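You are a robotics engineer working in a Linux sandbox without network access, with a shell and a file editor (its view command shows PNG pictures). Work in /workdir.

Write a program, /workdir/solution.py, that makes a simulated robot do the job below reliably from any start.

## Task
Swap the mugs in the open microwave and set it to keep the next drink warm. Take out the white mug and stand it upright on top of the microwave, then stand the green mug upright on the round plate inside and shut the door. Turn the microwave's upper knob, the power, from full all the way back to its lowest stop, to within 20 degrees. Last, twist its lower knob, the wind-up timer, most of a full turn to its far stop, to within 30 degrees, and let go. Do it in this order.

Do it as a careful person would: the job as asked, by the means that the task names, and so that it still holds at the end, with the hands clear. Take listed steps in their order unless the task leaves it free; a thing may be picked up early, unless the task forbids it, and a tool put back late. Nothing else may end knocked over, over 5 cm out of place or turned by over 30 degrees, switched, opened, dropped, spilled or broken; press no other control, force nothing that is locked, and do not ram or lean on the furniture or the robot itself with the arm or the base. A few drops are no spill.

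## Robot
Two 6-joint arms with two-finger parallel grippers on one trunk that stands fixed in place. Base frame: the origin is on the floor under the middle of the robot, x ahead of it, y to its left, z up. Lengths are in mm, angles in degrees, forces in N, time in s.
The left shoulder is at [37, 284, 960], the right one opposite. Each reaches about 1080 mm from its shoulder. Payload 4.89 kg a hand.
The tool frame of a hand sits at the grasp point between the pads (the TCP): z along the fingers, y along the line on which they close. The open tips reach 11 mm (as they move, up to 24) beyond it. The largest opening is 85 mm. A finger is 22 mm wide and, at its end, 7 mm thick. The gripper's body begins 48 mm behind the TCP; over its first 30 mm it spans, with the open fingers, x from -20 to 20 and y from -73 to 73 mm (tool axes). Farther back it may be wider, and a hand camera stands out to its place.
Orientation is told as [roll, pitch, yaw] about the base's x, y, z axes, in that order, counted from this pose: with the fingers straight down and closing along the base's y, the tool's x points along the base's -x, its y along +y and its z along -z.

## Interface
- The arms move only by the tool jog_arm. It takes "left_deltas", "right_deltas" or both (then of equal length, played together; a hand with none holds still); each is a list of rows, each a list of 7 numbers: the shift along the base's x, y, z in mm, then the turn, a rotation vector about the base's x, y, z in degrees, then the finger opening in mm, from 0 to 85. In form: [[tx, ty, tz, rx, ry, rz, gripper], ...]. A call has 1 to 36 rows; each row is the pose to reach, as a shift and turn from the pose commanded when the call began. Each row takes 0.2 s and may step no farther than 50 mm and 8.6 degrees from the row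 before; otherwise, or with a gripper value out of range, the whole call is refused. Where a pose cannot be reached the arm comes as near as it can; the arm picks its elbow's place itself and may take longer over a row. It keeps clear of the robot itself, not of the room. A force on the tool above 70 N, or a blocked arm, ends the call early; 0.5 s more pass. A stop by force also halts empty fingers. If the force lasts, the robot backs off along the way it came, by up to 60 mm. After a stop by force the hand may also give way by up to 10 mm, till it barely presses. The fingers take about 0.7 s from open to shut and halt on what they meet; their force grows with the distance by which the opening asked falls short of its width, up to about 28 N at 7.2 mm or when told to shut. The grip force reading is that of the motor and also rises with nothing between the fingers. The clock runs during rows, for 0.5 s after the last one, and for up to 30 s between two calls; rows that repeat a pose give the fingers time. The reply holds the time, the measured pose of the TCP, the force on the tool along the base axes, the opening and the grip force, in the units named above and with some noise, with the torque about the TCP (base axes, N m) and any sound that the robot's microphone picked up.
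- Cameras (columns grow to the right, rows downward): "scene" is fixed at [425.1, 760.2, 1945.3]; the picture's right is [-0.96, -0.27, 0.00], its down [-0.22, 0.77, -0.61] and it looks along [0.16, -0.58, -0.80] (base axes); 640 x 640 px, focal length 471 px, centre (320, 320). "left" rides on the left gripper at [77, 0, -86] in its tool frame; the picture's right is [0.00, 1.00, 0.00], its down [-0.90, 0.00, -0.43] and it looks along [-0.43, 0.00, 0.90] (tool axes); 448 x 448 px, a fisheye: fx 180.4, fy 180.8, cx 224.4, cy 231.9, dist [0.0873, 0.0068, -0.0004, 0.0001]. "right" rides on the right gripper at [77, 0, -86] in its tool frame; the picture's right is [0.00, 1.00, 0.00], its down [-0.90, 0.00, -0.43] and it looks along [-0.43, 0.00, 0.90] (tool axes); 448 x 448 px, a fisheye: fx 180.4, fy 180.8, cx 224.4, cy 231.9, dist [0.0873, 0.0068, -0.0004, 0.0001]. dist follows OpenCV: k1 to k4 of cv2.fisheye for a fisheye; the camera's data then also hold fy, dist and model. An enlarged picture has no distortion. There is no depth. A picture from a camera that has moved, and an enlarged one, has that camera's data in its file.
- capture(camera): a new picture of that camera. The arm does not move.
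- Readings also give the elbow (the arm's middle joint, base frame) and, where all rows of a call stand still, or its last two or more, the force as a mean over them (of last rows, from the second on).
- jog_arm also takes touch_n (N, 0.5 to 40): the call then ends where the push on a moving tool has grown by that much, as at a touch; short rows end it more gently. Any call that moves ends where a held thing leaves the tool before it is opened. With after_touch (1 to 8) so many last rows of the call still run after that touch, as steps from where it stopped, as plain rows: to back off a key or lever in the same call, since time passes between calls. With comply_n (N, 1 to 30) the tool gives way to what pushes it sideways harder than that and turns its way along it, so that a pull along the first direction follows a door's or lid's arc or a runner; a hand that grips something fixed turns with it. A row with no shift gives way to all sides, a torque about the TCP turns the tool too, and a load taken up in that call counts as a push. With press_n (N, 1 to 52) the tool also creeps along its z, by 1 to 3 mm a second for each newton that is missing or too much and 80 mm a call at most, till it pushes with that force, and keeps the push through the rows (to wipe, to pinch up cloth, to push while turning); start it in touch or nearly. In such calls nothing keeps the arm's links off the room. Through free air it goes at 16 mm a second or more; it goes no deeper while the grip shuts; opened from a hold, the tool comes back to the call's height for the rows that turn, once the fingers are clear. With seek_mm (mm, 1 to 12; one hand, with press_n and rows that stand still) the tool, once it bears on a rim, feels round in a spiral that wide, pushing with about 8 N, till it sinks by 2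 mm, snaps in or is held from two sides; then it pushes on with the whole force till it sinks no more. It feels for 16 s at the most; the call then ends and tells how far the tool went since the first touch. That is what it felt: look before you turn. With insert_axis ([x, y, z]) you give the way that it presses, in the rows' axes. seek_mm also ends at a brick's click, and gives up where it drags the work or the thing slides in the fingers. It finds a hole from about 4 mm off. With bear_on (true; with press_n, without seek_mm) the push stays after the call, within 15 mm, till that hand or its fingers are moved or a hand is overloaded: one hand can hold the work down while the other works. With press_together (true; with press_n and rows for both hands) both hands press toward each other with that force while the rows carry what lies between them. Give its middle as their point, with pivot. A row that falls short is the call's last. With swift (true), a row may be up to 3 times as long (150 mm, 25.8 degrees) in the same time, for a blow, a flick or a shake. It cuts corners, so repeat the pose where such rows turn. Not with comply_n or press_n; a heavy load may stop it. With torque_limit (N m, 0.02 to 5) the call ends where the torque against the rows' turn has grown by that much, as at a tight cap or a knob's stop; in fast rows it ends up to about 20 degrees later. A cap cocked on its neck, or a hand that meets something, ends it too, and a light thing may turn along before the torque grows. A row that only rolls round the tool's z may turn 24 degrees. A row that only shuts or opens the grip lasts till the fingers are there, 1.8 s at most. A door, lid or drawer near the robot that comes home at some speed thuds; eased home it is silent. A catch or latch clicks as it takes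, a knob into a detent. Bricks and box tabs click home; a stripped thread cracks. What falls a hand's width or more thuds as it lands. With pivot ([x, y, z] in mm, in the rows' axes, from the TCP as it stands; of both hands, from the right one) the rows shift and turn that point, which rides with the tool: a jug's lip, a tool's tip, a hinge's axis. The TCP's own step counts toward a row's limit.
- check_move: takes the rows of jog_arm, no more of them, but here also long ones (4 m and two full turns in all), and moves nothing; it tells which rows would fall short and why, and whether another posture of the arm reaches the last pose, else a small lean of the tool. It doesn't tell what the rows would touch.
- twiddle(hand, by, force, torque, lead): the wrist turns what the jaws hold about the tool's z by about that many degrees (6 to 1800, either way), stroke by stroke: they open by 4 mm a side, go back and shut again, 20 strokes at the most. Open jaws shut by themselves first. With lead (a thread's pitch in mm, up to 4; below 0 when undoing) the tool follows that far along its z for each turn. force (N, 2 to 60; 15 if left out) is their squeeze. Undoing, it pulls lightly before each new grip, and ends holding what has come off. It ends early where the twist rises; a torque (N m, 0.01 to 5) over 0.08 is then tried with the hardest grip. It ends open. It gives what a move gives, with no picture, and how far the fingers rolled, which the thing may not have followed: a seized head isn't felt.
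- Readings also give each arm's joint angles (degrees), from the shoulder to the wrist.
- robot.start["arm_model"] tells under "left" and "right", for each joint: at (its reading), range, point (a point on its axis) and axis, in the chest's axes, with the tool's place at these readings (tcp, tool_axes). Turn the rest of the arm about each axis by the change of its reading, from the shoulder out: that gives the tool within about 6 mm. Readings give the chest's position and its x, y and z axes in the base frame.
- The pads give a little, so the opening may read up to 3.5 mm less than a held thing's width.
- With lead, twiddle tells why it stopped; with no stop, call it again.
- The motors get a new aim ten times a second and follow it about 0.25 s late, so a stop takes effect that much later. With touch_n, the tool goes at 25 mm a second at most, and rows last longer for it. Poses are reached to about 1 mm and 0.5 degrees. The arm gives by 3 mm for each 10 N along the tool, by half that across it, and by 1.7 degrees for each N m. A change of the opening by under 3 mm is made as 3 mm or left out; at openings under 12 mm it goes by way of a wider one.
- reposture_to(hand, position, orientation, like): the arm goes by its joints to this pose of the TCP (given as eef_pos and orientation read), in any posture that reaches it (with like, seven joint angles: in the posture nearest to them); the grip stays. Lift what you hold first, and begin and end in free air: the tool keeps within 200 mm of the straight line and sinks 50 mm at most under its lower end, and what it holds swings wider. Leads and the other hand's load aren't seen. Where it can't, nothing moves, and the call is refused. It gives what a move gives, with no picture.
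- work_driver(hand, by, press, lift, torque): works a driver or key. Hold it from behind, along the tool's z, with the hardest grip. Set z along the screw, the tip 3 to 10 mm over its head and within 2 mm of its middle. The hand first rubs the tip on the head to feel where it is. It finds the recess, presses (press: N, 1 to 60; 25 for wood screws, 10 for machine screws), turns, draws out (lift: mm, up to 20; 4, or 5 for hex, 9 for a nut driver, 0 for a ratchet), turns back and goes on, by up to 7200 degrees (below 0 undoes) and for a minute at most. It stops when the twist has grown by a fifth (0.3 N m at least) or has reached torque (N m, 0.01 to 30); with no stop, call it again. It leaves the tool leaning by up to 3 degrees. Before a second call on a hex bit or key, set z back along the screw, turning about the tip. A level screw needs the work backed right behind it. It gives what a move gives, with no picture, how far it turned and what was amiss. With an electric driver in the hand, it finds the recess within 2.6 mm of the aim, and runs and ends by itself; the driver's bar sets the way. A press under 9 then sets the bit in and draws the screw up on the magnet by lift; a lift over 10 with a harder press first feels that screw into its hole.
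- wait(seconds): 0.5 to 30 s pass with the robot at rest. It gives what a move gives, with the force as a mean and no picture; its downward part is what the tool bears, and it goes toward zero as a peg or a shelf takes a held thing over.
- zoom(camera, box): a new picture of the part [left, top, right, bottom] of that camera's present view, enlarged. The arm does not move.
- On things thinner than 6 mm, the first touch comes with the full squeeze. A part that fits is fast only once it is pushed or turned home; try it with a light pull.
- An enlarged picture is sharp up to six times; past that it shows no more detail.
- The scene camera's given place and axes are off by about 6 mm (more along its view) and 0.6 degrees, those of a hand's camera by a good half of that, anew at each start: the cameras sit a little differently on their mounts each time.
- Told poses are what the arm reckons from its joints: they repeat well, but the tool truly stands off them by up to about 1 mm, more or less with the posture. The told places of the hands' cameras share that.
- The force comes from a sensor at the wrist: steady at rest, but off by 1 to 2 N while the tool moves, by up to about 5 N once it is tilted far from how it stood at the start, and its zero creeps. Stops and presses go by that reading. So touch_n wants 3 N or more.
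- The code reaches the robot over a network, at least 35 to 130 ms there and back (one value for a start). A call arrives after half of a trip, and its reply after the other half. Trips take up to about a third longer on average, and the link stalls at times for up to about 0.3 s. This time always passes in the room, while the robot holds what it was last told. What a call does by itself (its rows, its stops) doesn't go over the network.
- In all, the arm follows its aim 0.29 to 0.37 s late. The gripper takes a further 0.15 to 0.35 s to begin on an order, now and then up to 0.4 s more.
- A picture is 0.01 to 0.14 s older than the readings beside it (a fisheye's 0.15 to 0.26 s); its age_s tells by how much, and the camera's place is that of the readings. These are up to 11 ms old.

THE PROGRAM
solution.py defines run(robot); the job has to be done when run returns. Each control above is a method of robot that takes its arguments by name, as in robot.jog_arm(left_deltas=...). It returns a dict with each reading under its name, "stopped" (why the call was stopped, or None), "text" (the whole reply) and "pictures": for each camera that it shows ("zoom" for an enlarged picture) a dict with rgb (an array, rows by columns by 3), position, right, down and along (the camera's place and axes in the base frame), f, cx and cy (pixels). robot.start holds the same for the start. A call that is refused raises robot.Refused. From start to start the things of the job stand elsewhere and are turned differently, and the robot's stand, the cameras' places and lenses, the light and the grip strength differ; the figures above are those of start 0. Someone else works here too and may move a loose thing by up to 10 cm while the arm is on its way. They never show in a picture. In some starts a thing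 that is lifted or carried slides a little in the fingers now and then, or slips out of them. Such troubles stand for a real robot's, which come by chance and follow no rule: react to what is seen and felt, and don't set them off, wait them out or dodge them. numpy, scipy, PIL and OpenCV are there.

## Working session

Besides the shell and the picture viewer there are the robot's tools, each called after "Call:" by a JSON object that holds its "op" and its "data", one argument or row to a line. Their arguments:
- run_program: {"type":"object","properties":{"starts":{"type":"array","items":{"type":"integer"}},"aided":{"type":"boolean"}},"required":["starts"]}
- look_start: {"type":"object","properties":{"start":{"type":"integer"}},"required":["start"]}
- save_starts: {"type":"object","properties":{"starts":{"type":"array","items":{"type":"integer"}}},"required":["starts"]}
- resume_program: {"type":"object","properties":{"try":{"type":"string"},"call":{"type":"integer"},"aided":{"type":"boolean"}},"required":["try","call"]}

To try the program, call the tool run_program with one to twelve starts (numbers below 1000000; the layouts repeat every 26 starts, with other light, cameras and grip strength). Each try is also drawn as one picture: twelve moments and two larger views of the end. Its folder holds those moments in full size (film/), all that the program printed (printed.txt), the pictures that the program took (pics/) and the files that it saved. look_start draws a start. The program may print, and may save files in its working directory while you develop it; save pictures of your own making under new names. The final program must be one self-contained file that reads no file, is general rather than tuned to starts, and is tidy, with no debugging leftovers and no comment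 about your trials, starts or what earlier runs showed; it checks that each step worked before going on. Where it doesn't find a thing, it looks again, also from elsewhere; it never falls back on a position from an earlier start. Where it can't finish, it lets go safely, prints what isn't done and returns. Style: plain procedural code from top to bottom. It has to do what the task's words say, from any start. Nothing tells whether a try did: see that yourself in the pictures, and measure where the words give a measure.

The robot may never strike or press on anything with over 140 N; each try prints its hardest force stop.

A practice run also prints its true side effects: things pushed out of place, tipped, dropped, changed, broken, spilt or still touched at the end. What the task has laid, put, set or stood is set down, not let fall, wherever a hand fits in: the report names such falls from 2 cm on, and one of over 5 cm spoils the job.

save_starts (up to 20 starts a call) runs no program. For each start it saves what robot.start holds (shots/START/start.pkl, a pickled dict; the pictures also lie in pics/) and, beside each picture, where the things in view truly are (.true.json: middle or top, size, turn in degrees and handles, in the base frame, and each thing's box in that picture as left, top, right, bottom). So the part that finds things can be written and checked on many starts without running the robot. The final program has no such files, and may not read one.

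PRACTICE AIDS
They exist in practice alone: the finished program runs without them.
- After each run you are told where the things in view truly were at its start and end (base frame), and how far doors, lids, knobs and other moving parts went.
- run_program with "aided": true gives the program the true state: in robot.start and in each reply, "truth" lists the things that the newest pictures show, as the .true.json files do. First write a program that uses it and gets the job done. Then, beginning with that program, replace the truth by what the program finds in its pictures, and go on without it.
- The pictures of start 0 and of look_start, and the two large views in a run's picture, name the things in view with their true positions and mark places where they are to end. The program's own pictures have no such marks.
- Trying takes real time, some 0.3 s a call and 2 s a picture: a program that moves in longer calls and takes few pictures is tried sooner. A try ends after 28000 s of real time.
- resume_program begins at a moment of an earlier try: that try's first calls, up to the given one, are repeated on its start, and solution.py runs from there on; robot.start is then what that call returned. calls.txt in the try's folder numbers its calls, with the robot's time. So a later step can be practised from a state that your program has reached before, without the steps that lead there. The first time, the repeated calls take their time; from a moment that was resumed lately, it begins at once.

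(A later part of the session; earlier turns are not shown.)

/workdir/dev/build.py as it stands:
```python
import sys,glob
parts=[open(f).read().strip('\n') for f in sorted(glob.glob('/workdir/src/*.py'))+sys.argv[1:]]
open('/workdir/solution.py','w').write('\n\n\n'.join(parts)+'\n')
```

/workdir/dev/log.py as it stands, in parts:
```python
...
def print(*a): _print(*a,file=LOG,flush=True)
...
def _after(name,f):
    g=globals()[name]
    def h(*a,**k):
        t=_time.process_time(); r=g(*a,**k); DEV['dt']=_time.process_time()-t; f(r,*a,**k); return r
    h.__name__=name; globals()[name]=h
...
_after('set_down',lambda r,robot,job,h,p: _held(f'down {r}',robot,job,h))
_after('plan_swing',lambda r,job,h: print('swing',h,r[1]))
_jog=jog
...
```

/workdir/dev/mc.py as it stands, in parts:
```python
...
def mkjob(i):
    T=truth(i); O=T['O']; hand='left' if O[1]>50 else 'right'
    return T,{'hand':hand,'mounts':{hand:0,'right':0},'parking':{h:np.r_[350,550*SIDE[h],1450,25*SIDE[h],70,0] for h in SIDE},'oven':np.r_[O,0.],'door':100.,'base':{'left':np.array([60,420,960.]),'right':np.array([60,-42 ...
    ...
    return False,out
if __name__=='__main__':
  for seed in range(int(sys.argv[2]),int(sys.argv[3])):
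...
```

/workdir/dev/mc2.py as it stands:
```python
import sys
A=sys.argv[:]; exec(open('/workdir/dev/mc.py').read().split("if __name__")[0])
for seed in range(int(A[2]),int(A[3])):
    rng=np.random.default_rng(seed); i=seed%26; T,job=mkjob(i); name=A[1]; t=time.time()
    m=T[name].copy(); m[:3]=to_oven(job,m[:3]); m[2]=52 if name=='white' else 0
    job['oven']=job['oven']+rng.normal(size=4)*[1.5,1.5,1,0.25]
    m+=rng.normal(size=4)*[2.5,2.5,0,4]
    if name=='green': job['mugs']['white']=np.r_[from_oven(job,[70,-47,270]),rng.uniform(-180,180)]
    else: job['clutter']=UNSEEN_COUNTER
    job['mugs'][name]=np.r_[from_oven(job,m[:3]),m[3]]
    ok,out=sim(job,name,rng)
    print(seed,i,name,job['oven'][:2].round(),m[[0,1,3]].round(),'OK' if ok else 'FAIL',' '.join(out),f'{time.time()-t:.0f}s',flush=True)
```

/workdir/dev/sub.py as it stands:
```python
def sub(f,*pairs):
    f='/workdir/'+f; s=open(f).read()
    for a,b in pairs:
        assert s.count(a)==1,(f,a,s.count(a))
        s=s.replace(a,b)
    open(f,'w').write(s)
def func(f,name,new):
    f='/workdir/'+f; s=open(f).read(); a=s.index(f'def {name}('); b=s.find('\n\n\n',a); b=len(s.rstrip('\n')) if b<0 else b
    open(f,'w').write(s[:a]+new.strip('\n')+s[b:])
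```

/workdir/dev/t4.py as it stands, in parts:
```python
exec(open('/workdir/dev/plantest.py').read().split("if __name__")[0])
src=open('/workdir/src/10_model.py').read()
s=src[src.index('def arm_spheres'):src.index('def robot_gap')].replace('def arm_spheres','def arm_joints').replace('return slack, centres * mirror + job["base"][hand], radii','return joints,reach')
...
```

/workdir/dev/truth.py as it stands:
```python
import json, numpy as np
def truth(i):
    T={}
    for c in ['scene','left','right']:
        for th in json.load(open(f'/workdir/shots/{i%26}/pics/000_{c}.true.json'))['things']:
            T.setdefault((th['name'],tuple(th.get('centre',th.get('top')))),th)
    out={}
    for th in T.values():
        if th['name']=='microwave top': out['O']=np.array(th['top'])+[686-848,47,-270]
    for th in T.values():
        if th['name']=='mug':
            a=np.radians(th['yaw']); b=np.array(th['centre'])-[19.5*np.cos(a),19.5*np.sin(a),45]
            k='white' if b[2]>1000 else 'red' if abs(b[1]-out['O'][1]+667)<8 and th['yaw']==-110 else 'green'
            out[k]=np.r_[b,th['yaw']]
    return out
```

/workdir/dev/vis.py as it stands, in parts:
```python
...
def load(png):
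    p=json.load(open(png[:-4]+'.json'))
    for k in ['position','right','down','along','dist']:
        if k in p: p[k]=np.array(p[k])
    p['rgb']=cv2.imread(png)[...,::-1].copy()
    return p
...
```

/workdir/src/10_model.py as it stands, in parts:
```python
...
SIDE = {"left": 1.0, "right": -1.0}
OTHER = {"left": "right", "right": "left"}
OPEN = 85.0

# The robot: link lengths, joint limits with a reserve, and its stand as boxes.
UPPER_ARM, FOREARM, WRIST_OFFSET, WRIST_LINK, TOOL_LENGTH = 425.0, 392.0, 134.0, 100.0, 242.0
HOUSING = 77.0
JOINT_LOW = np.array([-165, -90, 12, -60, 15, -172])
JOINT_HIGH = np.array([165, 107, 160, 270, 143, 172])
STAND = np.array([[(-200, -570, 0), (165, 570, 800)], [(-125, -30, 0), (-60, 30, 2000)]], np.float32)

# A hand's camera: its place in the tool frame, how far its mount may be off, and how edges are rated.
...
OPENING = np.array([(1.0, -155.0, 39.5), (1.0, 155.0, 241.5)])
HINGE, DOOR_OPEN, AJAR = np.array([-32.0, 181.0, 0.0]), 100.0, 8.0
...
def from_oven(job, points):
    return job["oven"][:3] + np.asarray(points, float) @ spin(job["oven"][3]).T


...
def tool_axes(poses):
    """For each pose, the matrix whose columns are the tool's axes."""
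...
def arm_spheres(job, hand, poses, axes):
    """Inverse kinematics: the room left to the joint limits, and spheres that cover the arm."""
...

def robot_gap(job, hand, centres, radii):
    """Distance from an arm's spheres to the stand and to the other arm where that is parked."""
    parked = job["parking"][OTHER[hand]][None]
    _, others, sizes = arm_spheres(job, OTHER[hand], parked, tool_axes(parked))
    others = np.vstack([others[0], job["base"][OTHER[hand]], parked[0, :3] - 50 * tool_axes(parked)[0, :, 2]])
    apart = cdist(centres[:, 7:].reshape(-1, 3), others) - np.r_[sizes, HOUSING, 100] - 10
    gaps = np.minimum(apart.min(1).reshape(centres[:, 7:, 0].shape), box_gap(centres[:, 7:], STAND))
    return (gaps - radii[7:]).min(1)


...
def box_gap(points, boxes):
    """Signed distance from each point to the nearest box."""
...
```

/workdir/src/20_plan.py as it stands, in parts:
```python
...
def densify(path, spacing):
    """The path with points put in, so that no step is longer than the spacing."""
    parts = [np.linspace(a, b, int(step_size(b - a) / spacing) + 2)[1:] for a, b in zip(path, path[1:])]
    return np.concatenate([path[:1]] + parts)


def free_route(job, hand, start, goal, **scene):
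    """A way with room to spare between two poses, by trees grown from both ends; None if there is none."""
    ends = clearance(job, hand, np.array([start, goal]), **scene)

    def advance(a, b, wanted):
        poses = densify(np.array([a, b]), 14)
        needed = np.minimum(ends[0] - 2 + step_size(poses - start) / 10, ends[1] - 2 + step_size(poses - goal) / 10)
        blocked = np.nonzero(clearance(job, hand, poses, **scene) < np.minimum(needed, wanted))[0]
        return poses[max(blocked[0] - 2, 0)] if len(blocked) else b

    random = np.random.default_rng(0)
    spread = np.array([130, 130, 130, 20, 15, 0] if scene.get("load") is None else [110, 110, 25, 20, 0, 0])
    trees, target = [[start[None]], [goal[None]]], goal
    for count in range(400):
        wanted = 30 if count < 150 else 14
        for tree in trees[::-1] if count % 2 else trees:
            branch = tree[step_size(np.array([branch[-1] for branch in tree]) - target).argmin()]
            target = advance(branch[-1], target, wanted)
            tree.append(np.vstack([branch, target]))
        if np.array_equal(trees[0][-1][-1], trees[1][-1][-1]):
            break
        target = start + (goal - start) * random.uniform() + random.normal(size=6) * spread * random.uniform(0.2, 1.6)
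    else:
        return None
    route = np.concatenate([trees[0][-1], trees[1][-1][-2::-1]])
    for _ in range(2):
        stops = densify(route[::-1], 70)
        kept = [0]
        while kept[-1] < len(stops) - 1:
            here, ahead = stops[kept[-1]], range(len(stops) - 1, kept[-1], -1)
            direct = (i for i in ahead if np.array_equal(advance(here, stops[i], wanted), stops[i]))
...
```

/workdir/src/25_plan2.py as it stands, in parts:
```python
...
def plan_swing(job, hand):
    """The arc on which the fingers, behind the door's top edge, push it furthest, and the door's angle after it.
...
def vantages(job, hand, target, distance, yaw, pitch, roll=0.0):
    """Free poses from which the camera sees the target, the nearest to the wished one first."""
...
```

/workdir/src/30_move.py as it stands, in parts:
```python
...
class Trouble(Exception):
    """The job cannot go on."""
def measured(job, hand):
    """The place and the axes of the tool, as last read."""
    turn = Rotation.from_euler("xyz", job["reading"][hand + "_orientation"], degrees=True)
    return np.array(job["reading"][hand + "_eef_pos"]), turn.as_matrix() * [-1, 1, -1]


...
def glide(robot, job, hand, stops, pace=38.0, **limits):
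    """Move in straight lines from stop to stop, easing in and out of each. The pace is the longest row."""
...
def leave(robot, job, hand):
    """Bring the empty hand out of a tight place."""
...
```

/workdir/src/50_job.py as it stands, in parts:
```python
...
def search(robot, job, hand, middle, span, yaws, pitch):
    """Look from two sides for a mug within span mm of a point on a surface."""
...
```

```bash
cd /workdir && export OMP_NUM_THREADS=1 OPENBLAS_NUM_THREADS=1 && cat > dev/g1.py <<'E'
import sys,pickle; sys.argv=['x']
exec(open('/workdir/dev/mc.py').read().split("if __name__")[0])
np.set_printoptions(precision=1,suppress=True,linewidth=200)
def report(job,hand,pose):
    p=pose[None]; slack,c,r=arm_spheres(job,hand,p,tool_axes(p))
    parked = job["parking"][OTHER[hand]][None]
    _, o, s = arm_spheres(job, OTHER[hand], parked, tool_axes(parked))
    D=cdist(c[0],o[0])-r[:,None]-s; i,j=np.unravel_index(D.argmin(),D.shape)
    print(pose,'slack',slack,'arm-arm',D.min().round(),i,j,c[0,i],o[0,j],'robot_gap',robot_gap(job,hand,c,r))
    g=box_gap(c,STAND[1:])[0]-r; print('   post',g.min().round(),g.argmin(),c[0,g.argmin()],'stand',(box_gap(c,STAND[:1])[0]-r).min().round())
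T,job=mkjob(10); job['oven']=np.array([487.5,349.2,978.2,-0.3])
job["parking"]["left"] = np.r_[job["base"]["left"] + [-130, -150, 500], -90, 90, 0]
job['mugs']={'white':np.r_[from_oven(job,[95,-47,270]),-82],'green':np.r_[from_oven(job,[133,0,52]),100]}
job['door']=86; arc,a=plan_swing(job,'right'); print(arc[:3])
report(job,'right',np.r_[from_oven(job,[-285.3,179.1,316.6]),arc[0,3:]])
report(job,'right',arc[0]); report(job,'right',arc[1])
report(job,'right',np.array([168.1,532.1,1291,74.7,38,0])); report(job,'right',np.array([166.4,538.1,1292.8,75,38,0]))
T,job=mkjob(25); job['mugs']={'white':np.r_[from_oven(job,[70,-47,270]),-92]}
V=vantages(job,'right',from_oven(job, OPENING.mean(0)),300,-10,35,-55)
for v in V[:5]: report(job,'right',v)
print(from_oven(job,[-126.2,-55,269.6]))
E
python dev/g1.py; grep -n "^fit" runs/025_start51/log.txt; tail -12 runs/025_start51/calls.txt
```

```text
[[ 193.3  545.1 1288.2   59.7   30.     0. ]
 [ 193.3  545.1 1238.2   59.7   30.     0. ]
 [ 192.4  535.4 1238.2   59.7   30.     0. ]]
[ 203.1  529.8 1294.8   59.7   30.     0. ] slack [52.7] arm-arm 45.0 29 9 [ 141.1  423.6 1365.8] [  50.2  521.9 1435.7] robot_gap [35.]
   post -1.0 6 [  -2.1  -70.7 1231.7] stand 88.0
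[ 193.3  545.1 1288.2   59.7   30.     0. ] slack [21.4] arm-arm 32.0 29 8 [ 131.3  438.9 1359.2] [  49.7  543.1 1397.7] robot_gap [21.8]
   post -12.0 6 [  -3.7  -51.3 1204.3] stand 88.0
[ 193.3  545.1 1238.2   59.7   30.     0. ] slack [77.9] arm-arm 52.0 29 7 [ 131.3  438.9 1309.2] [  49.1  564.3 1359.7] robot_gap [42.2]
   post -7.0 6 [  -6.9  -66.6 1225.2] stand 88.0
[ 168.1  532.1 1291.    74.7   38.     0. ] slack [33.2] arm-arm 38.0 29 9 [ 138.6  424.2 1378.4] [  50.2  521.9 1435.7] robot_gap [27.6]
   post 6.0 6 [   7.2  -68.9 1231.3] stand 88.0
[ 166.4  538.1 1292.8   75.    38.     0. ] slack [11.6] arm-arm 32.0 29 9 [ 137.4  430.  1380.2] [  50.2  521.9 1435.7] robot_gap [22.3]
   post 2.0 6 [   9.2  -57.  1215.6] stand 88.0
[ 450.8  291.  1244.9   -1.9   50.5  -68.1] slack [73.3] arm-arm 50.0 20 6 [ 252.   213.8 1396.9] [  94.   210.9 1353.4] robot_gap [39.9]
   post 82.0 6 [  68.9 -114.7 1286.2] stand 88.0
[ 439.4  257.4 1236.7   12.6   48.9  -49.9] slack [97.2] arm-arm 46.0 20 6 [ 240.4  148.8 1367.7] [  94.   210.9 1353.4] robot_gap [35.6]
   post 112.0 6 [  38.1 -185.8 1339.9] stand 88.0
[ 505.4  361.8 1273.4   23.    45.7  -38.5] slack [35.5] arm-arm 103.0 20 6 [ 308.4  229.5 1384.2] [  94.   210.9 1353.4] robot_gap [93.4]
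   post 99.0 5 [  82.9 -123.2 1196.4] stand 88.0
[ 474.2  264.9 1155.1   26.3   18.5  -65.3] slack [93.1] arm-arm 52.0 23 4 [ 247.3  152.7 1240. ] [ 122.   256.6 1222.3] robot_gap [41.8]
   post 105.0 6 [  61.3 -158.8 1322.5] stand 88.0
[ 442.3  284.3 1263.5   43.5   31.   -49.4] slack [173.1] arm-arm 90.0 21 6 [ 276.7  120.3 1345.5] [  94.   210.9 1353.4] robot_gap [80.1]
   post 137.0 6 [  34.8 -216.2 1356.9] stand 88.0
[ 459.8  292.  1249.6]
2:fit 0.98 [587.  346.8 980.3  -0.2] err [ 1.  -0.2  0.3 -0.2] {'left': array([-3. ,  1. ,  1.6, -0.1, -0.1, -0. ])}
120 193.4 s capture
121 193.5 s zoom
122 200.9 s jog_arm
123 202.1 s wait
124 202.1 s capture
125 202.3 s zoom
126 204.3 s jog_arm
127 205.6 s jog_arm
128 206.7 s jog_arm
129 207.9 s jog_arm
130 212.5 s jog_arm
131 217.0 s jog_arm
```

```bash
cd /workdir && export OMP_NUM_THREADS=1 OPENBLAS_NUM_THREADS=1 && cat > dev/selfcal.py <<'E'
import pickle
def gaps(job,hand,P):
    slack,c,r=arm_spheres(job,hand,P,tool_axes(P)); parked=job['parking'][OTHER[hand]][None]
    _,o,s=arm_spheres(job,OTHER[hand],parked,tool_axes(parked))
    c=np.concatenate([c,(P[:,:3]-60*tool_axes(P)[:,:,2])[:,None]],1); r=np.r_[r,60]
    D=np.linalg.norm(c[:,:,None]-o[0],axis=3)-r[:,None]-s
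    return slack,D.min((1,2)),(box_gap(c,STAND[1:])-r).min(1)
def run(robot):
    start = robot.start
    base = {hand: np.add(start["chest position"], start["arm_model"][hand]["point"][0]) for hand in SIDE}
    parking = {hand: np.r_[base[hand] + [290, 130 * side, 490], 25 * side, 70, 0] for hand, side in SIDE.items()}
    job = {"reading": start, "base": base, "parking": parking, "opening": dict.fromkeys(SIDE, OPEN),
           "pose": {hand: np.r_[start[hand + "_eef_pos"], start[hand + "_orientation"][2], 90, 0] for hand in SIDE}}
    for h in SIDE: print(glide(robot,job,h,parking[h]))
    rng=np.random.default_rng(0); out=[]; hand='right'
    for mode in ('park','tuck'):
        if mode=='tuck':
            glide(robot,job,'right',parking['right'])
            job["parking"]["left"] = np.r_[job["base"]["left"] + [-130, -150, 500], -90, 90, 0]
            print(glide(robot,job,'left',[np.r_[350,250,1500,-20,90,0],np.r_[150,180,1500,-60,90,0],job['parking']['left']]),job['reading']['left_elbow'])
        home=np.r_[620,-100,1450,15,40,0]; print(glide(robot,job,hand,home))
        n=0
        while n<(170 if mode=='park' else 110):
            if mode=='park': goal=np.r_[rng.uniform([200,150,1050],[600,500,1450]),rng.uniform(-50,50),rng.uniform(10,70),rng.uniform(-70,70)]
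            else: goal=np.r_[rng.uniform([60,350,1230],[300,600,1330]),rng.uniform(30,110),rng.uniform(25,70),0]
            P=np.linspace(home,goal,150); sl,ga,gp=gaps(job,hand,P); g=np.minimum(ga,gp+50)
            if g.min()>20 or g[0]<100: continue
            a=np.argmax(g<100); b=np.argmax(g<20)+8
            if sl[:b].min()<5: continue
            idx=np.unique(np.r_[np.linspace(0,a,9)[1:],np.linspace(a,min(b,149),28)].astype(int)); part=P[idx]
            position, axes = measured(job, hand)
            turns = Rotation.from_matrix(tool_axes(part) @ axes.T).as_rotvec(degrees=True)
            rows = np.c_[part[:, :3] - position, turns, np.full(len(part), 85.)]
            try: r=robot.check_move(right_deltas=rows.tolist())
            except robot.Refused as e: print('ref',e); n+=1; continue
            if n<3: print({k:v for k,v in r.items() if k!='pictures'})
            out.append((mode,dict(job['parking']),part,r['text'])); n+=1
    pickle.dump(out,open('cal.pkl','wb'))
E
python dev/build.py dev/selfcal.py
```

```text
(no output)
```

Call:
{"op": "run_program", "data": {
  "starts": [5],
  "aided": true
}}

```text
start 5: the program ran to its end; ended at 62 s after 286 calls; force stops 0; side effects: none; picture: runs/026_start5/film.png
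truly, at the start (base frame, mm): mug middle [730.0, -319.0, 1077.0], turned -147.0 degrees; microwave top top [748.0, -300.0, 1250.0], turned -90.0 degrees; mug middle [812.0, -624.0, 1025.0], turned -55.0 degrees; microwave plate top [734.0, -253.0, 1032.0], turned -90.0 degrees; microwave door middle [382.0, -56.0, 1121.0], turned to 100.0 degrees (shut 0.0, open 100.0); microwave power dial middle [540.0, -474.0, 1174.0], turned to 180.0 degrees (shut 0.0, open 180.0); microwave timer dial middle [540.0, -474.0, 1077.0], turned to 0.0 degrees (shut 0.0, open 300.0)
truly, at the end (base frame, mm): mug middle [730.0, -319.0, 1077.0], turned -147.0 degrees; microwave top top [748.0, -300.0, 1250.0], turned -90.0 degrees; mug middle [812.0, -624.0, 1025.0], turned -55.0 degrees; microwave plate top [734.0, -253.0, 1032.0], turned -90.0 degrees; microwave door middle [382.0, -56.0, 1121.0], turned to 100.0 degrees (shut 0.0, open 100.0); microwave power dial middle [540.0, -474.0, 1174.0], turned to 180.0 degrees (shut 0.0, open 180.0); microwave timer dial middle [540.0, -474.0, 1077.0], turned to 0.0 degrees (shut 0.0, open 300.0); bowl middle [1040.0, -150.0, 1448.0], turned 180.0 degrees
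truly, parts that move: microwave door turns from 0 (shut) to 100 (open) degrees: 100 at the start, 100 to 100 on the way, 100 at the end; microwave power dial turns from 0 (shut) to 180 (open) degrees: 180 at the start, 180 to 180 on the way, 180 at the end; microwave timer dial turns from 0 (shut) to 300 (open) degrees: 0 at the start, 0 to 0 on the way, 0 at the end
: [812.0, -624.0, 1025.0], 'size': [117.0, 78.0, 90.0], 'yaw': -55.0, 'tilt': 0, 'foot_top_z': [980.0, 1070.0], 'handles': [[841.0, -666.0, 1031.0]]}, {'name': 'microwave plate', 'top': [734.0, -253.0, 1032.0], 'size': [197.0, 197.0], 'yaw': -90.0}, {'name': 'microwave door', 'centre': [382.0, -56.0, 1121.0], 'handles': [[248.0, 20.0, 1121.0]], 'moves': 'turns', 'axis': [0.0, 0.0, -1.0], 'pivot': [554.0, -72.0, 1115.0], 'now': 100.0, 'shut_open': [0.0, 100.0]}, {'name': 'microwave power dial', 'centre': [540.0, -474.0, 1174.0], 'handles': [[540.0, -474.0, 1174.0]], 'moves': 'turns', 'axis': [1.0, 0.0, 0.0], 'pivot': [554.0, -474.0, 1174.0], 'now': 180.0, 'shut_open': [0.0, 180.0]}, {'name': 'microwave timer dial', 'centre': [540.0, -474.0, 1077.0], 'handles': [[540.0, -474.0, 1077.0]], 'moves': 'turns', 'axis': [1.0, 0.0, 0.0], 'pivot': [554.0, -474.0, 1077.0], 'now': 0.0, 'shut_open': [0.0, 300.0]}, {'name': 'bowl', 'centre': [1040.0, -150.0, 1448.0], 'size': [130.0, 127.0, 56.0], 'yaw': 180.0, 'tilt': 0, 'foot_top_z': [1420.0, 1476.0]}]}
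{'stopped': None, 'text': 'every row is in reach', 'every row is in reach': '', 'truth': [{'name': 'mug', 'centre': [730.0, -319.0, 1077.0], 'size': [117.0, 78.0, 90.0], 'yaw': -147.0, 'tilt': 0, 'foot_top_z': [1032.0, 1122.0], 'handles': [[687.0, -347.0, 1083.0]]}, {'name': 'microwave top', 'top': [748.0, -300.0, 1250.0], 'size': [440.0, 305.0], 'yaw': -90.0}, {'name': 'mug', 'centre': [812.0, -624.0, 1025.0], 'size': [117.0, 78.0, 90.0], 'yaw': -55.0, 'tilt': 0, 'foot_top_z': [980.0, 1070.0], 'handles': [[841.0, -666.0, 1031.0]]}, {'name': 'microwave plate', 'top': [734.0, -253.0, 1032.0], 'size': [197.0, 197.0], 'yaw': -90.0}, {'name': 'microwave door', 'centre': [382.0, -56.0, 1121.0], 'handles': [[248.0, 20.0, 1121.0]], 'moves': 'turns', 'axis': [0.0, 0.0, -1.0], 'pivot': [554.0, -72.0, 1115.0], 'now': 100.0, 'shut_open': [0.0, 100.0]}, {'name': 'microwave power dial', 'centre': [540.0, -474.0, 1174.0], 'handles': [[540.0, -474.0, 1174.0]], 'moves': 'turns', 'axis': [1.0, 0.0, 0.0], 'pivot': [554.0, -474.0, 1174.0], 'now': 180.0, 'shut_open': [0.0, 180.0]}, {'name': 'microwave timer dial', 'centre': [540.0, -474.0, 1077.0], 'handles': [[540.0, -474.0, 1077.0]], 'moves': 'turns', 'axis': [1.0, 0.0, 0.0], 'pivot': [554.0, -474.0, 1077.0], 'now': 0.0, 'shut_open': [0.0, 300.0]}, {'name': 'bowl', 'centre': [1040.0, -150.0, 1448.0], 'size': [130.0, 127.0, 56.0], 'yaw': 180.0, 'tilt': 0, 'foot_top_z': [1420.0, 1476.0]}]}
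```

```bash
cd /workdir && export OMP_NUM_THREADS=1 OPENBLAS_NUM_THREADS=1 && head -c 600 runs/026_start5/printed.txt; echo; cat > dev/g2.py <<'E'
import sys,pickle,re; sys.argv=['x']
exec(open('/workdir/dev/mc.py').read().split("if __name__")[0])
np.set_printoptions(precision=0,suppress=True,linewidth=200)
C=pickle.load(open('/workdir/runs/026_start5/cal.pkl','rb'))
print(len(C)); seen=set()
for m,pk,P,t in C:
    k=re.sub(r'[\d.]+','#',t)[:90]
    if k not in seen: seen.add(k); print(m,t[:420])
E
python dev/g2.py | head -30
```

```text
True
True
True
{'stopped': None, 'text': 'right hand would fall short: row 26, 27, 28, 29, 30, 31, 32, 33, 34, 35 (row 26: the arm would meet the other arm; short by 6.0 mm and 1.0 degrees; no clear posture reaches the last pose from here; it does with the tool turned by [0.0, 14.0, -5.0] degrees about the base axes)', 'right hand would fall short': 'row 26, 27, 28, 29, 30, 31, 32, 33, 34, 35 (row 26: the arm would meet the other arm; short by 6.0 mm and 1.0 degrees; no clear posture reaches the last pose from here; it does with the tool turned by [0.0, 14.0, -5.0] degrees about the base axes)
280
park right hand would fall short: row 26, 27, 28, 29, 30, 31, 32, 33, 34, 35 (row 26: the arm would meet the other arm; short by 6.0 mm and 1.0 degrees; no clear posture reaches the last pose from here; it does with the tool turned by [0.0, 14.0, -5.0] degrees about the base axes)
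park right hand would fall short: row 32, 33, 34, 35 (row 32: the arm would meet the other arm; short by 4.0 mm and 1.0 degrees; no clear posture reaches the last pose from here; it does with the tool turned by [-4.0, 13.0, 6.0] degrees about the base axes)
park right hand would fall short: row 25, 26, 27, 28, 29, 30, 31, 32, 33, 34, 35 (row 25: the arm would meet the other arm; short by 9.0 mm and 0.0 degrees; no clear posture reaches the last pose from here; it does with the tool turned by [6.0, 7.0, 12.0] degrees about the base axes)
park right hand would fall short: row 27, 28, 29, 30, 31, 32, 33, 34, 35 (row 27: the arm would meet the other arm; short by 7.0 mm and 0.0 degrees; no clear posture reaches the last pose from here; it does with the tool turned by [-7.0, 12.0, 7.0] degrees about the base axes)
park right hand would fall short: row 28, 29, 30, 31, 32, 33, 34, 35 (row 28: the arm would meet the other arm; short by 7.0 mm and 0.0 degrees; no clear posture reaches the last pose from here; it does with the tool turned by [5.0, 8.0, 12.0] degrees about the base axes)
park right hand would fall short: row 24, 25, 26, 27, 28, 29, 30, 31, 32, 33, 34, 35 (row 24: the arm would meet the robot's body; short by 7.0 mm and 1.0 degrees; no clear posture reaches the last pose from here)
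park every row is in reach
park right hand would fall short: row 29, 30, 31, 32, 33, 34, 35 (row 29: the arm would meet the other arm; short by 6.0 mm and 0.0 degrees; no clear posture reaches the last pose from here; it does with the tool turned by [-6.0, 13.0, -4.0] degrees about the base axes)
park right hand would fall short: row 23, 24, 25, 26, 27, 28, 29, 30, 31, 32, 33, 34, 35 (row 23: the arm would meet the other arm; short by 5.0 mm and 0.0 degrees; no clear posture reaches the last pose from here; it does with the tool turned by [11.0, 19.0, 21.0] degrees about the base axes)
park right hand would fall short: row 33, 34, 35 (row 33: the arm would meet the other arm; short by 5.0 mm and 0.0 degrees; no clear posture reaches the last pose from here; it does with the tool turned by [-2.0, 15.0, 1.0] degrees about the base axes)
park right hand would fall short: row 30, 31, 32, 33, 34, 35 (row 30: the arm would meet the other arm; short by 6.0 mm and 0.0 degrees; no clear posture reaches the last pose from here; it does with the tool turned by [-3.0, 13.0, 7.0] degrees about the base axes)
park right hand would fall short: row 19, 20, 21, 22, 23, 24, 25, 26, 27, 28, 29, 30, 31, 32, 33, 34, 35 (row 19: the arm would meet the other arm; short by 8.0 mm and 0.0 degrees; another posture of the arm reaches the last pose)
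park right hand would fall short: row 35 (row 35: the arm would meet the other arm; short by 3.0 mm and 0.0 degrees; no clear posture reaches the last pose from here; it does with the tool turned by [10.0, 10.0, 6.0] degrees about the base axes)
park right hand would fall short: row 34, 35 (row 34: the arm would meet the other arm; short by 5.0 mm and 0.0 degrees; no clear posture reaches the last pose from here; it does with the tool turned by [1.0, 15.0, -1.0] degrees about the base axes)
park right hand would fall short: row 15, 16, 17, 18, 19, 20, 21, 22, 23, 24, 25, 26, 27, 28, 29, 30, 31, 32, 33, 34, 35 (row 15: the arm would meet the other arm; short by 4.0 mm and 0.0 degrees; no clear posture reaches the last pose from here)
park right hand would fall short: row 20, 21, 22, 23, 24, 25, 26, 27, 28, 29, 30, 31, 32, 33, 34, 35 (row 20: the arm would meet the robot's body; short by 5.0 mm and 0.0 degrees; no clear posture reaches the last pose from here; it does with the tool turned by [19.0, 17.0, 15.0] degrees about the base axes)
park right hand would fall short: row 31, 32, 33, 34, 35 (row 31: the arm would meet the other arm; short by 5.0 mm and 0.0 degrees; no clear posture reaches the last pose from here; it does with the tool turned by [-7.0, 13.0, 3.0] degrees about the base axes)
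park right hand would fall short: row 21, 22, 23, 24, 25, 26, 27, 28, 29, 30, 31, 32, 33, 34, 35 (row 21: the arm would meet the robot's body; short by 4.0 mm and 0.0 degrees; no clear posture reaches the last pose from here)
park right hand would fall short: row 22, 23, 24, 25, 26, 27, 28, 29, 30, 31, 32, 33, 34, 35 (row 22: the arm would meet the other arm; short by 10.0 mm and 0.0 degrees; no clear posture reaches the last pose from here)
tuck right hand would fall short: row 17, 18, 19, 20, 21, 22, 23, 24, 25, 26, 27, 28, 29, 30, 31, 32, 33, 34, 35 (row 17: the arm would meet the other arm; short by 7.0 mm and 0.0 degrees; no clear posture reaches the last pose from here; it does with the tool turned by [11.0, -10.0, 0.0] degrees about the base axes)
tuck right hand would fall short: row 35 (row 35: the arm would meet the robot's body; short by 9.0 mm and 1.0 degrees; no clear posture reaches the last pose from here; it does with the tool turned by [30.0, -2.0, 0.0] degrees about the base axes)
tuck right hand would fall short: row 32, 33 (row 32: the arm would meet the robot's body; short by 7.0 mm and 1.0 degrees; no clear posture reaches the last pose from here; it does with the tool turned by [23.0, 13.0, 14.0] degrees about the base axes)
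tuck right hand would fall short: row 30, 31, 32, 33 (row 30: the arm would meet the robot's body; short by 3.0 mm and 0.0 degrees; no clear posture reaches the last pose from here; it does with the tool turned by [11.0, 12.0, 25.0] degrees about the base axes)
tuck right hand would fall short: row 14, 15, 16, 17, 18, 19, 20, 21, 22, 23, 24, 25, 26, 27, 28, 29, 30, 31 (row 14: the arm would meet the other arm; short by 5.0 mm and 0.0 degrees; another posture of the arm reaches the last pose)
tuck right hand would fall short: row 33, 34, 35 (row 33: the arm would meet the robot's body; short by 8.0 mm and 0.0 degrees; no clear posture reaches the last pose from here; it does with the tool turned by [10.0, 8.0, 27.0] degrees about the base axes)
```

```bash
cd /workdir && export OMP_NUM_THREADS=1 OPENBLAS_NUM_THREADS=1 && cat > dev/g2.py <<'E'
import sys,pickle,re,collections; sys.argv=['x']
exec(open('/workdir/dev/mc.py').read().split("if __name__")[0])
np.set_printoptions(precision=0,suppress=True,linewidth=200)
C=pickle.load(open('/workdir/runs/026_start5/cal.pkl','rb'))
T,job=mkjob(5); R=collections.defaultdict(list)
for m,pk,P,t in C:
    k=re.search(r'\(row (\d+): ([^;]*); short by ([\d.]+)',t)
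    if not k: R[m,'free'].append(0); continue
    i=int(k[1])-1; d=np.linalg.norm(P[i,:3]-P[i-1,:3]); p=(P[i]-(P[i]-P[i-1])/d*float(k[3]))[None]
    sl,c,r=arm_spheres(job,'right',p,tool_axes(p)); pp=pk['left'][None]; _,o,s=arm_spheres(job,'left',pp,tool_axes(pp))
    c=np.vstack([c[0],p[0,:3]-60*tool_axes(p)[0,:,2]]); r=np.r_[r,60]
    if 'other' in k[2]:
        D=cdist(c,o[0])-r[:,None]-s; a,b=np.unravel_index(D.argmin(),D.shape); R[m,'arm',int(a),int(b)].append(D.min())
    elif 'body' in k[2]:
        g=box_gap(c,STAND[1:])-r; R[m,'body',int(g.argmin())].append(g.min())
        if g.min()>15: print('body',g.min(),p,c[g.argmin()],c[[6,16,20]])
    else: R[m,k[2]].append(0)
for k in sorted(R,key=str): print(k,len(R[k]),np.sort(R[k])[[0,len(R[k])//2,-1]])
E
python dev/g2.py | tail -70
```

```text
body 82.6192398071289 [[ 272.  145. 1403.   14.   40.  -42.]] [  65.   21. 1505.] [[ -56. -331. 1382.]
 [ 185.  -19. 1505.]
 [  65.   21. 1505.]]
body 113.70195007324219 [[ 293.  142. 1401.  -10.   43.    0.]] [  88.   78. 1551.] [[ -26. -246. 1362.]
 [ 208.   37. 1551.]
 [  88.   78. 1551.]]
body 110.43736267089844 [[ 292.  136. 1389.  -10.   43.  -49.]] [  86.   74. 1538.] [[ -31. -259. 1367.]
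 [ 206.   33. 1538.]
 [  86.   74. 1538.]]
('park', 'arm', 20, 5) 4 [30. 35. 43.]
('park', 'arm', 20, 6) 60 [ 2. 21. 55.]
('park', 'arm', 21, 5) 3 [37. 39. 40.]
('park', 'arm', 21, 6) 16 [ 5. 20. 53.]
('park', 'arm', 22, 5) 1 [30. 30. 30.]
('park', 'arm', 22, 6) 11 [11. 22. 32.]
('park', 'arm', 23, 5) 3 [35. 37. 38.]
('park', 'arm', 23, 6) 29 [10. 25. 45.]
('park', 'arm', 26, 6) 6 [16. 24. 45.]
('park', 'arm', 27, 6) 3 [34. 39. 61.]
('park', 'arm', 28, 5) 1 [34. 34. 34.]
('park', 'arm', 28, 6) 1 [24. 24. 24.]
('park', 'arm', 29, 6) 1 [45. 45. 45.]
('park', 'arm', 30, 6) 8 [25. 50. 76.]
('park', 'body', 20) 3 [ 83. 110. 114.]
('park', 'free') 20 [0 0 0]
('tuck', 'arm', 23, 29) 17 [ 47.  75. 106.]
('tuck', 'arm', 30, 7) 5 [-13.  -7.   1.]
('tuck', 'arm', 30, 8) 21 [-11.  -1.  92.]
('tuck', 'arm', 30, 9) 17 [-13.  62. 108.]
('tuck', 'body', 6) 7 [-22. -18.   0.]
('tuck', 'free') 43 [0 0 0]
```

View /workdir/runs/025_start51/film.png

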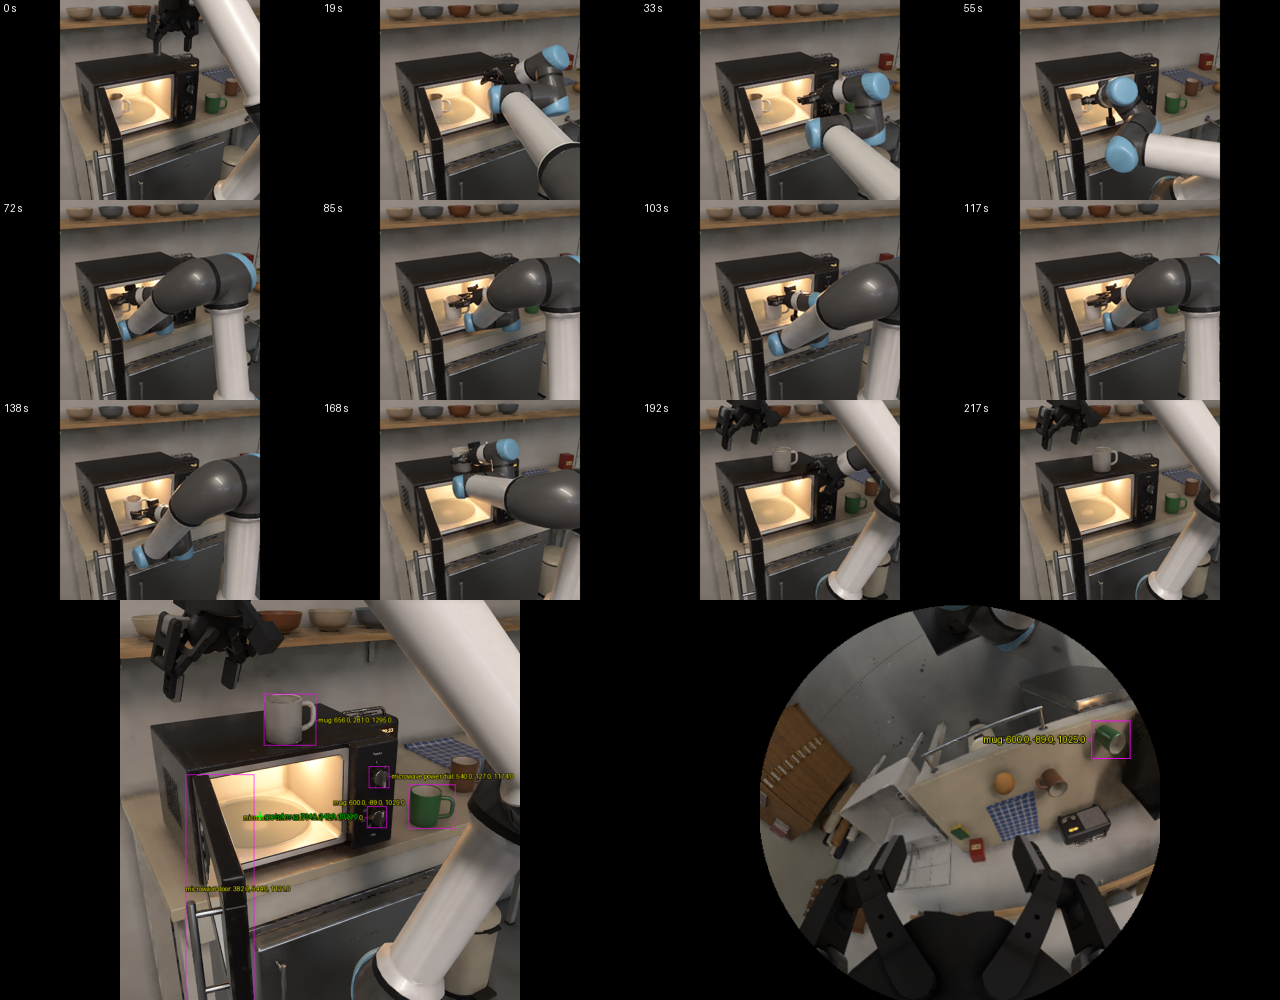

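View /workdir/start0/pics/000_scene.png

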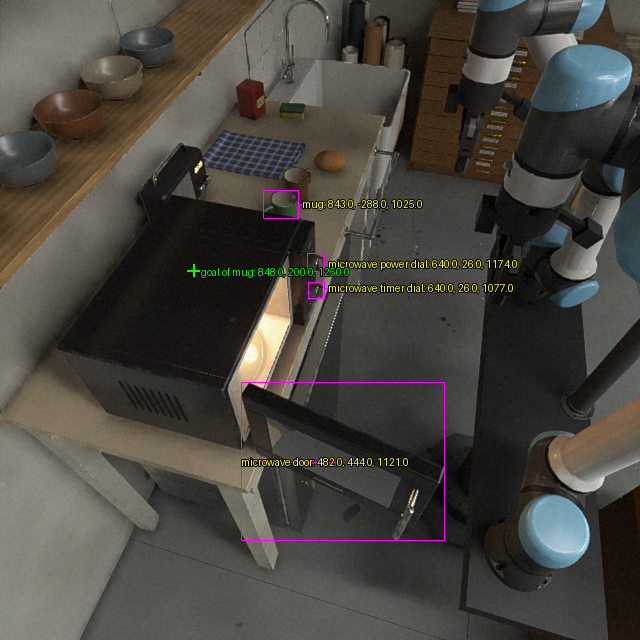

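```bash
cd /workdir && export OMP_NUM_THREADS=1 OPENBLAS_NUM_THREADS=1 && cat > /tmp/e.py <<'E'
exec(open('/workdir/dev/sub.py').read())
sub('src/10_model.py',
('''HOUSING = 77.0
''','''HOUSING, ELBOW = 77.0, 105.0
'''),
('''STAND = np.array([[(-200, -570, 0), (165, 570, 800)], [(-125, -30, 0), (-60, 30, 2000)]], np.float32)
''','''STAND = np.array([[(-200, -570, 0), (165, 570, 800)], [(-125, -30, 0), (-60, 30, 1440)],
                  [(-125, -90, 1440), (35, 90, 2000)]], np.float32)
'''))
func('src/10_model.py','robot_gap','''
def robot_gap(job, hand, centres, radii):
    """Distance from an arm's spheres to the stand and to the other arm where that is parked."""
    parked = job["parking"][OTHER[hand]][None]
    _, (others,), sizes = arm_spheres(job, OTHER[hand], parked, tool_axes(parked))
    others = np.vstack([others, others[6], job["base"][OTHER[hand]], parked[0, :3] - 50 * tool_axes(parked)[0, :, 2]])
    apart = cdist(centres.reshape(-1, 3), others) - np.r_[sizes, ELBOW, HOUSING, 100] - 10
    return (np.minimum(apart.min(1).reshape(centres.shape[:2]), box_gap(centres, STAND)) - radii).min(1)
''')
E
python /tmp/e.py; cat > dev/d10.py <<'E'
import sys; sys.argv=['x']
exec(open('/workdir/dev/mc.py').read().split("if __name__")[0])
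np.set_printoptions(precision=1,suppress=True,linewidth=200)
rng=np.random.default_rng(1)
for lay in [10]*8+[4]*4+[25]:
    T,job=mkjob(lay)
    job['oven']=job['oven']+rng.normal(size=4)*[1.5,1.5,1,.2]+[1,1,0,-.1]
    job['mugs']={'white':np.r_[from_oven(job,[95,-47,270]),-82],'green':np.r_[from_oven(job,[133,0,52]),100]}
    hand=job['hand']
    arc,ang=plan_swing(job,hand)
    print(lay,job['oven'],ang,arc[0])
    if ang>AJAR:
        job["parking"]["left"] = np.r_[job["base"]["left"] + [-130, -150, 500], -90, 90, 0]
        for d in (ang,ang+2):
            job['door']=d; a,an=plan_swing(job,'right')
            if a is not None: s,c,r=arm_spheres(job,'right',a,tool_axes(a))
            print('   right from',d,an,None if a is None else (a[0],s.min().round(),(box_gap(c,STAND)-r).min().round(),robot_gap(job,'right',c,r).min().round()))
E
python dev/d10.py
```

```text
10 [487.5 349.2 980.3  -0.4] 86.0 [ 297.9  589.3 1293.1   89.6   38.     0. ]
   right from 86.0 8.0 (array([ 168.3,  546.4, 1290.3,   74.6,   30. ,    0. ]), np.float64(63.0), np.float64(6.0), np.float64(6.0))
   right from 88.0 8.0 (array([ 199.7,  557.6, 1290.3,   74.6,   30. ,    0. ]), np.float64(28.0), np.float64(13.0), np.float64(13.0))
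10 [488.4 348.7 979.5   0. ] 86.0 [ 297.2  587.5 1292.2   90.    38.     0. ]
   right from 86.0 8.0 (array([ 167.8,  543.8, 1289.5,   75. ,   30. ,    0. ]), np.float64(70.0), np.float64(8.0), np.float64(8.0))
   right from 88.0 8.0 (array([ 199.2,  555.2, 1289.5,   75. ,   30. ,    0. ]), np.float64(37.0), np.float64(14.0), np.float64(14.0))
10 [487.5 348.4 980.    0. ] 86.0 [ 296.4  587.3 1292.8   90.    38.     0. ]
   right from 86.0 8.0 (array([ 167.1,  543.6, 1290. ,   75. ,   30. ,    0. ]), np.float64(70.0), np.float64(8.0), np.float64(8.0))
   right from 88.0 8.0 (array([ 198.4,  555. , 1290. ,   75. ,   30. ,    0. ]), np.float64(37.0), np.float64(14.0), np.float64(14.0))
10 [485.9 347.8 979.5   0. ] 86.0 [ 294.7  586.6 1292.3   90.    38.     0. ]
   right from 86.0 8.0 (array([ 165.4,  542.8, 1289.5,   75. ,   30. ,    0. ]), np.float64(72.0), np.float64(8.0), np.float64(8.0))
   right from 88.0 8.0 (array([ 196.7,  554.2, 1289.5,   75. ,   30. ,    0. ]), np.float64(40.0), np.float64(13.0), np.float64(13.0))
10 [487.1 347.6 979.2  -0.2] 86.0 [ 296.6  586.9 1292.    89.8   38.     0. ]
   right from 86.0 8.0 (array([ 167.1,  543.6, 1289.2,   74.8,   30. ,    0. ]), np.float64(70.0), np.float64(8.0), np.float64(8.0))
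   right from 88.0 8.0 (array([ 198.5,  554.9, 1289.2,   74.8,   30. ,    0. ]), np.float64(38.0), np.float64(14.0), np.float64(14.0))
10 [487.  347.6 981.3   0.1] 86.0 [ 295.5  586.1 1294.1   90.1   38.     0. ]
   right from 86.0 8.0 (array([ 166.2,  542.2, 1291.3,   75.1,   30. ,    0. ]), np.float64(72.0), np.float64(8.0), np.float64(8.0))
   right from 88.0 8.0 (array([ 167.5,  552.5, 1291.3,   75.1,   30. ,    0. ]), np.float64(49.0), np.float64(3.0), np.float64(3.0))
10 [482.9 345.2 979.8  -0.2] 86.0 [ 292.6  584.7 1292.6   89.8   38.     0. ]
   right from 86.0 8.0 (array([ 163.1,  541.4, 1289.8,   74.8,   30. ,    0. ]), np.float64(75.0), np.float64(8.0), np.float64(8.0))
   right from 88.0 8.0 (array([ 194.5,  552.7, 1289.8,   74.8,   30. ,    0. ]), np.float64(44.0), np.float64(12.0), np.float64(12.0))
10 [487.3 348.3 982.1  -0.3] 86.0 [ 297.6  588.3 1294.9   89.7   38.     0. ]
   right from 86.0 8.0 (array([ 168. ,  545.3, 1292.1,   74.7,   30. ,    0. ]), np.float64(64.0), np.float64(6.0), np.float64(6.0))
   right from 88.0 8.0 (array([ 199.4,  556.5, 1292.1,   74.7,   30. ,    0. ]), np.float64(29.0), np.float64(13.0), np.float64(13.0))
4 [536.4 301.1 980.6   0. ] 8.0 [ 268.5  564.7 1301.2  105.    70.     0. ]
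4 [536.2 295.5 980.2  -0.1] 8.0 [ 268.8  559.6 1300.7  104.9   70.     0. ]
4 [535.2 297.  979.9  -0.3] 8.0 [ 268.8  562.1 1300.5  104.7   70.     0. ]
4 [536.9 298.1 980.   -0.2] 8.0 [ 270.   562.8 1300.6  104.8   70.     0. ]
25 [587.9 349.3 980.3  -0.3] 8.0 [ 356.5  615.1 1302.2   -0.3   85.     0. ]
```

```bash
cd /workdir && grep -n "ELBOW\|STAND" src/*.py && sed -n 1,45p src/30_move.py && grep -n "def travel" -A 12 src/30_move.py; ls runs | tail -3
```

```text
src/10_model.py:23:HOUSING, ELBOW = 77.0, 105.0
src/10_model.py:26:STAND = np.array([[(-200, -570, 0), (165, 570, 800)], [(-125, -30, 0), (-60, 30, 1440)],
src/10_model.py:134:    apart = cdist(centres.reshape(-1, 3), others) - np.r_[sizes, ELBOW, HOUSING, 100] - 10
src/10_model.py:135:    return (np.minimum(apart.min(1).reshape(centres.shape[:2]), box_gap(centres, STAND)) - radii).min(1)
# ---------------------------------------------------------------- moving

class Trouble(Exception):
    """The job cannot go on."""


def measured(job, hand):
    """The place and the axes of the tool, as last read."""
    turn = Rotation.from_euler("xyz", job["reading"][hand + "_orientation"], degrees=True)
    return np.array(job["reading"][hand + "_eef_pos"]), turn.as_matrix() * [-1, 1, -1]


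def jog(robot, job, hand, poses, **limits):
    """Take the hand through the poses, one row each. Returns whether it arrived at the last."""
    poses = densify(np.vstack([job["pose"][hand], poses]), 43)[1:]
    for first in range(0, len(poses), 36):
        part = poses[first:first + 36]
        position, axes = measured(job, hand)
        turns = Rotation.from_matrix(tool_axes(part) @ axes.T).as_rotvec(degrees=True)
        rows = np.c_[part[:, :3] - position, turns, np.full(len(part), job["opening"][hand])]
        job["reading"] = robot.jog_arm(**{hand + "_deltas": rows.tolist()}, **limits)
        position, axes = measured(job, hand)
        passed = densify(np.vstack([job["pose"][hand], part]), 2)
        askew = np.linalg.norm(tool_axes(passed) - axes, axis=(1, 2))
        miss = np.linalg.norm(passed[:, :3] - position, axis=1) + 100 * askew
        if job["reading"]["stopped"] or miss[-1] > 15:
            job["pose"][hand] = np.r_[position, passed[miss.argmin(), 3:]]
            return False
        job["pose"][hand] = part[-1]
    return True


def glide(robot, job, hand, stops, pace=38.0, **limits):
    """Move in straight lines from stop to stop, easing in and out of each. The pace is the longest row."""
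    stops = densify(np.vstack([job["pose"][hand], stops]), 22 * pace)
    batch = np.empty((0, 6))
    for a, b in zip(stops, stops[1:]):
        share = np.linspace(0, 1, int(1.5 * step_size(b - a) / pace) + 3)[1:, None]
        rows = a + (b - a) * share**2 * (3 - 2 * share)
        if len(batch) + len(rows) > 36:
            if not jog(robot, job, hand, batch, **limits):
                return False
            batch = batch[:0]
        batch = np.vstack([batch, rows])
    return jog(robot, job, hand, batch, **limits)
85:def travel(robot, job, hand, goals):
86-    """Take the empty hand, by a free route, to the first of the poses that it can get to."""
87-    for goal in np.resize(goals, (4, 6)):
88-        leave(robot, job, hand)
89-        route = free_route(job, hand, job["pose"][hand], goal, opening=job["opening"][hand])
90-        if route is not None and glide(robot, job, hand, route[1:]):
91-            return
92-    raise Trouble(f"the {hand} arm cannot get where it is needed")
93-
94-
95-def park(robot, job, hand):
96-    if step_size(job["parking"][hand] - job["pose"][hand]) > 1:
97-        travel(robot, job, hand, job["parking"][hand])
025_start51
025_start57
026_start5
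```

```bash
cd /workdir && export OMP_NUM_THREADS=1 OPENBLAS_NUM_THREADS=1 && cat > /tmp/e.py <<'E'
exec(open('/workdir/dev/sub.py').read())
sub('src/30_move.py',
('''def jog(robot, job, hand, poses, **limits):
''','''def deltas(job, hand, poses):
    """The poses as rows for the robot: shifts and turns from where the tool is."""
    position, axes = measured(job, hand)
    turns = Rotation.from_matrix(tool_axes(poses) @ axes.T).as_rotvec(degrees=True)
    rows = np.c_[poses[:, :3] - position, turns, np.full(len(poses), job["opening"][hand])]
    return {hand + "_deltas": rows.tolist()}


def in_reach(robot, job, hand, route):
    """Whether the robot says that the arm can follow the route."""
    poses = densify(route, 10)
    picked = np.unique(np.linspace(1, len(poses) - 1, 36).round().astype(int))
    return "short" not in robot.check_move(**deltas(job, hand, poses[picked]))["text"]


def jog(robot, job, hand, poses, **limits):
'''),
('''        position, axes = measured(job, hand)
        turns = Rotation.from_matrix(tool_axes(part) @ axes.T).as_rotvec(degrees=True)
        rows = np.c_[part[:, :3] - position, turns, np.full(len(part), job["opening"][hand])]
        job["reading"] = robot.jog_arm(**{hand + "_deltas": rows.tolist()}, **limits)
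''','''        job["reading"] = robot.jog_arm(**deltas(job, hand, part), **limits)
'''))
func('src/30_move.py','travel','''
def travel(robot, job, hand, goals):
    """Take the empty hand, by a free route, to one of the poses; the earlier ones are preferred."""
    goals = np.atleast_2d(goals)
    for attempt in range(8):
        leave(robot, job, hand)
        route = free_route(job, hand, job["pose"][hand], goals[attempt**2 % len(goals)], opening=job["opening"][hand])
        promising = route is not None and (attempt > 5 or in_reach(robot, job, hand, route))
        if promising and glide(robot, job, hand, route[1:]):
            return
    raise Trouble(f"the {hand} arm cannot get where it is needed")
''')
sub('src/20_plan.py',('''    random = np.random.default_rng(0)
''',''),
('''        target = start + (goal - start) * random.uniform() + random.normal(size=6) * spread * random.uniform(0.2, 1.6)
''','''        target = start + (goal - start) * RANDOM.uniform() + RANDOM.normal(size=6) * spread * RANDOM.uniform(0.2, 1.6)
'''))
sub('src/10_model.py',('''OPEN = 85.0
''','''OPEN = 85.0
RANDOM = np.random.default_rng(0)
'''))
sub('dev/log.py',("_after('plan_swing',","_after('in_reach',lambda r,robot,job,h,route: r or print('!! not in reach',h,route.round().tolist()))\n_after('plan_swing',"))
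E
python /tmp/e.py; (python dev/mc2.py white 0 52 > /tmp/w.txt & python dev/mc2.py green 0 52 > /tmp/g.txt; wait); grep -c OK /tmp/w.txt /tmp/g.txt; grep -h "FAIL\|NONE" /tmp/w.txt /tmp/g.txt; grep -n "28[0-9]\.\|29[0-9]\." runs/025_start43/calls.txt
```

```text
/tmp/w.txt:52
/tmp/g.txt:52
144:144 281.5 s jog_arm
145:145 285.4 s jog_arm
146:146 290.0 s jog_arm
147:147 291.4 s jog_arm
148:148 296.1 s jog_arm
149:149 297.6 s jog_arm
150:150 298.9 s jog_arm
```

```bash
cd /workdir && cat > solution.py <<'E'
import numpy as np
def run(robot):
    r=robot.start; p0=np.array(r['left_eef_pos']); print(r['text'][:400])
    for k in range(1,24):
        d=p0+[k,0,0]-np.array(r['left_eef_pos'])
        r=robot.jog_arm(left_deltas=[[*d,0,0,0,0]]*3)
        print(k,np.round(np.array(r['left_eef_pos'])-p0,1),r['left_contact_force'],r['stopped'] or '',[l for l in r['text'].split('\n') if 'heard' in l])
E
```

```text
(no output)
```

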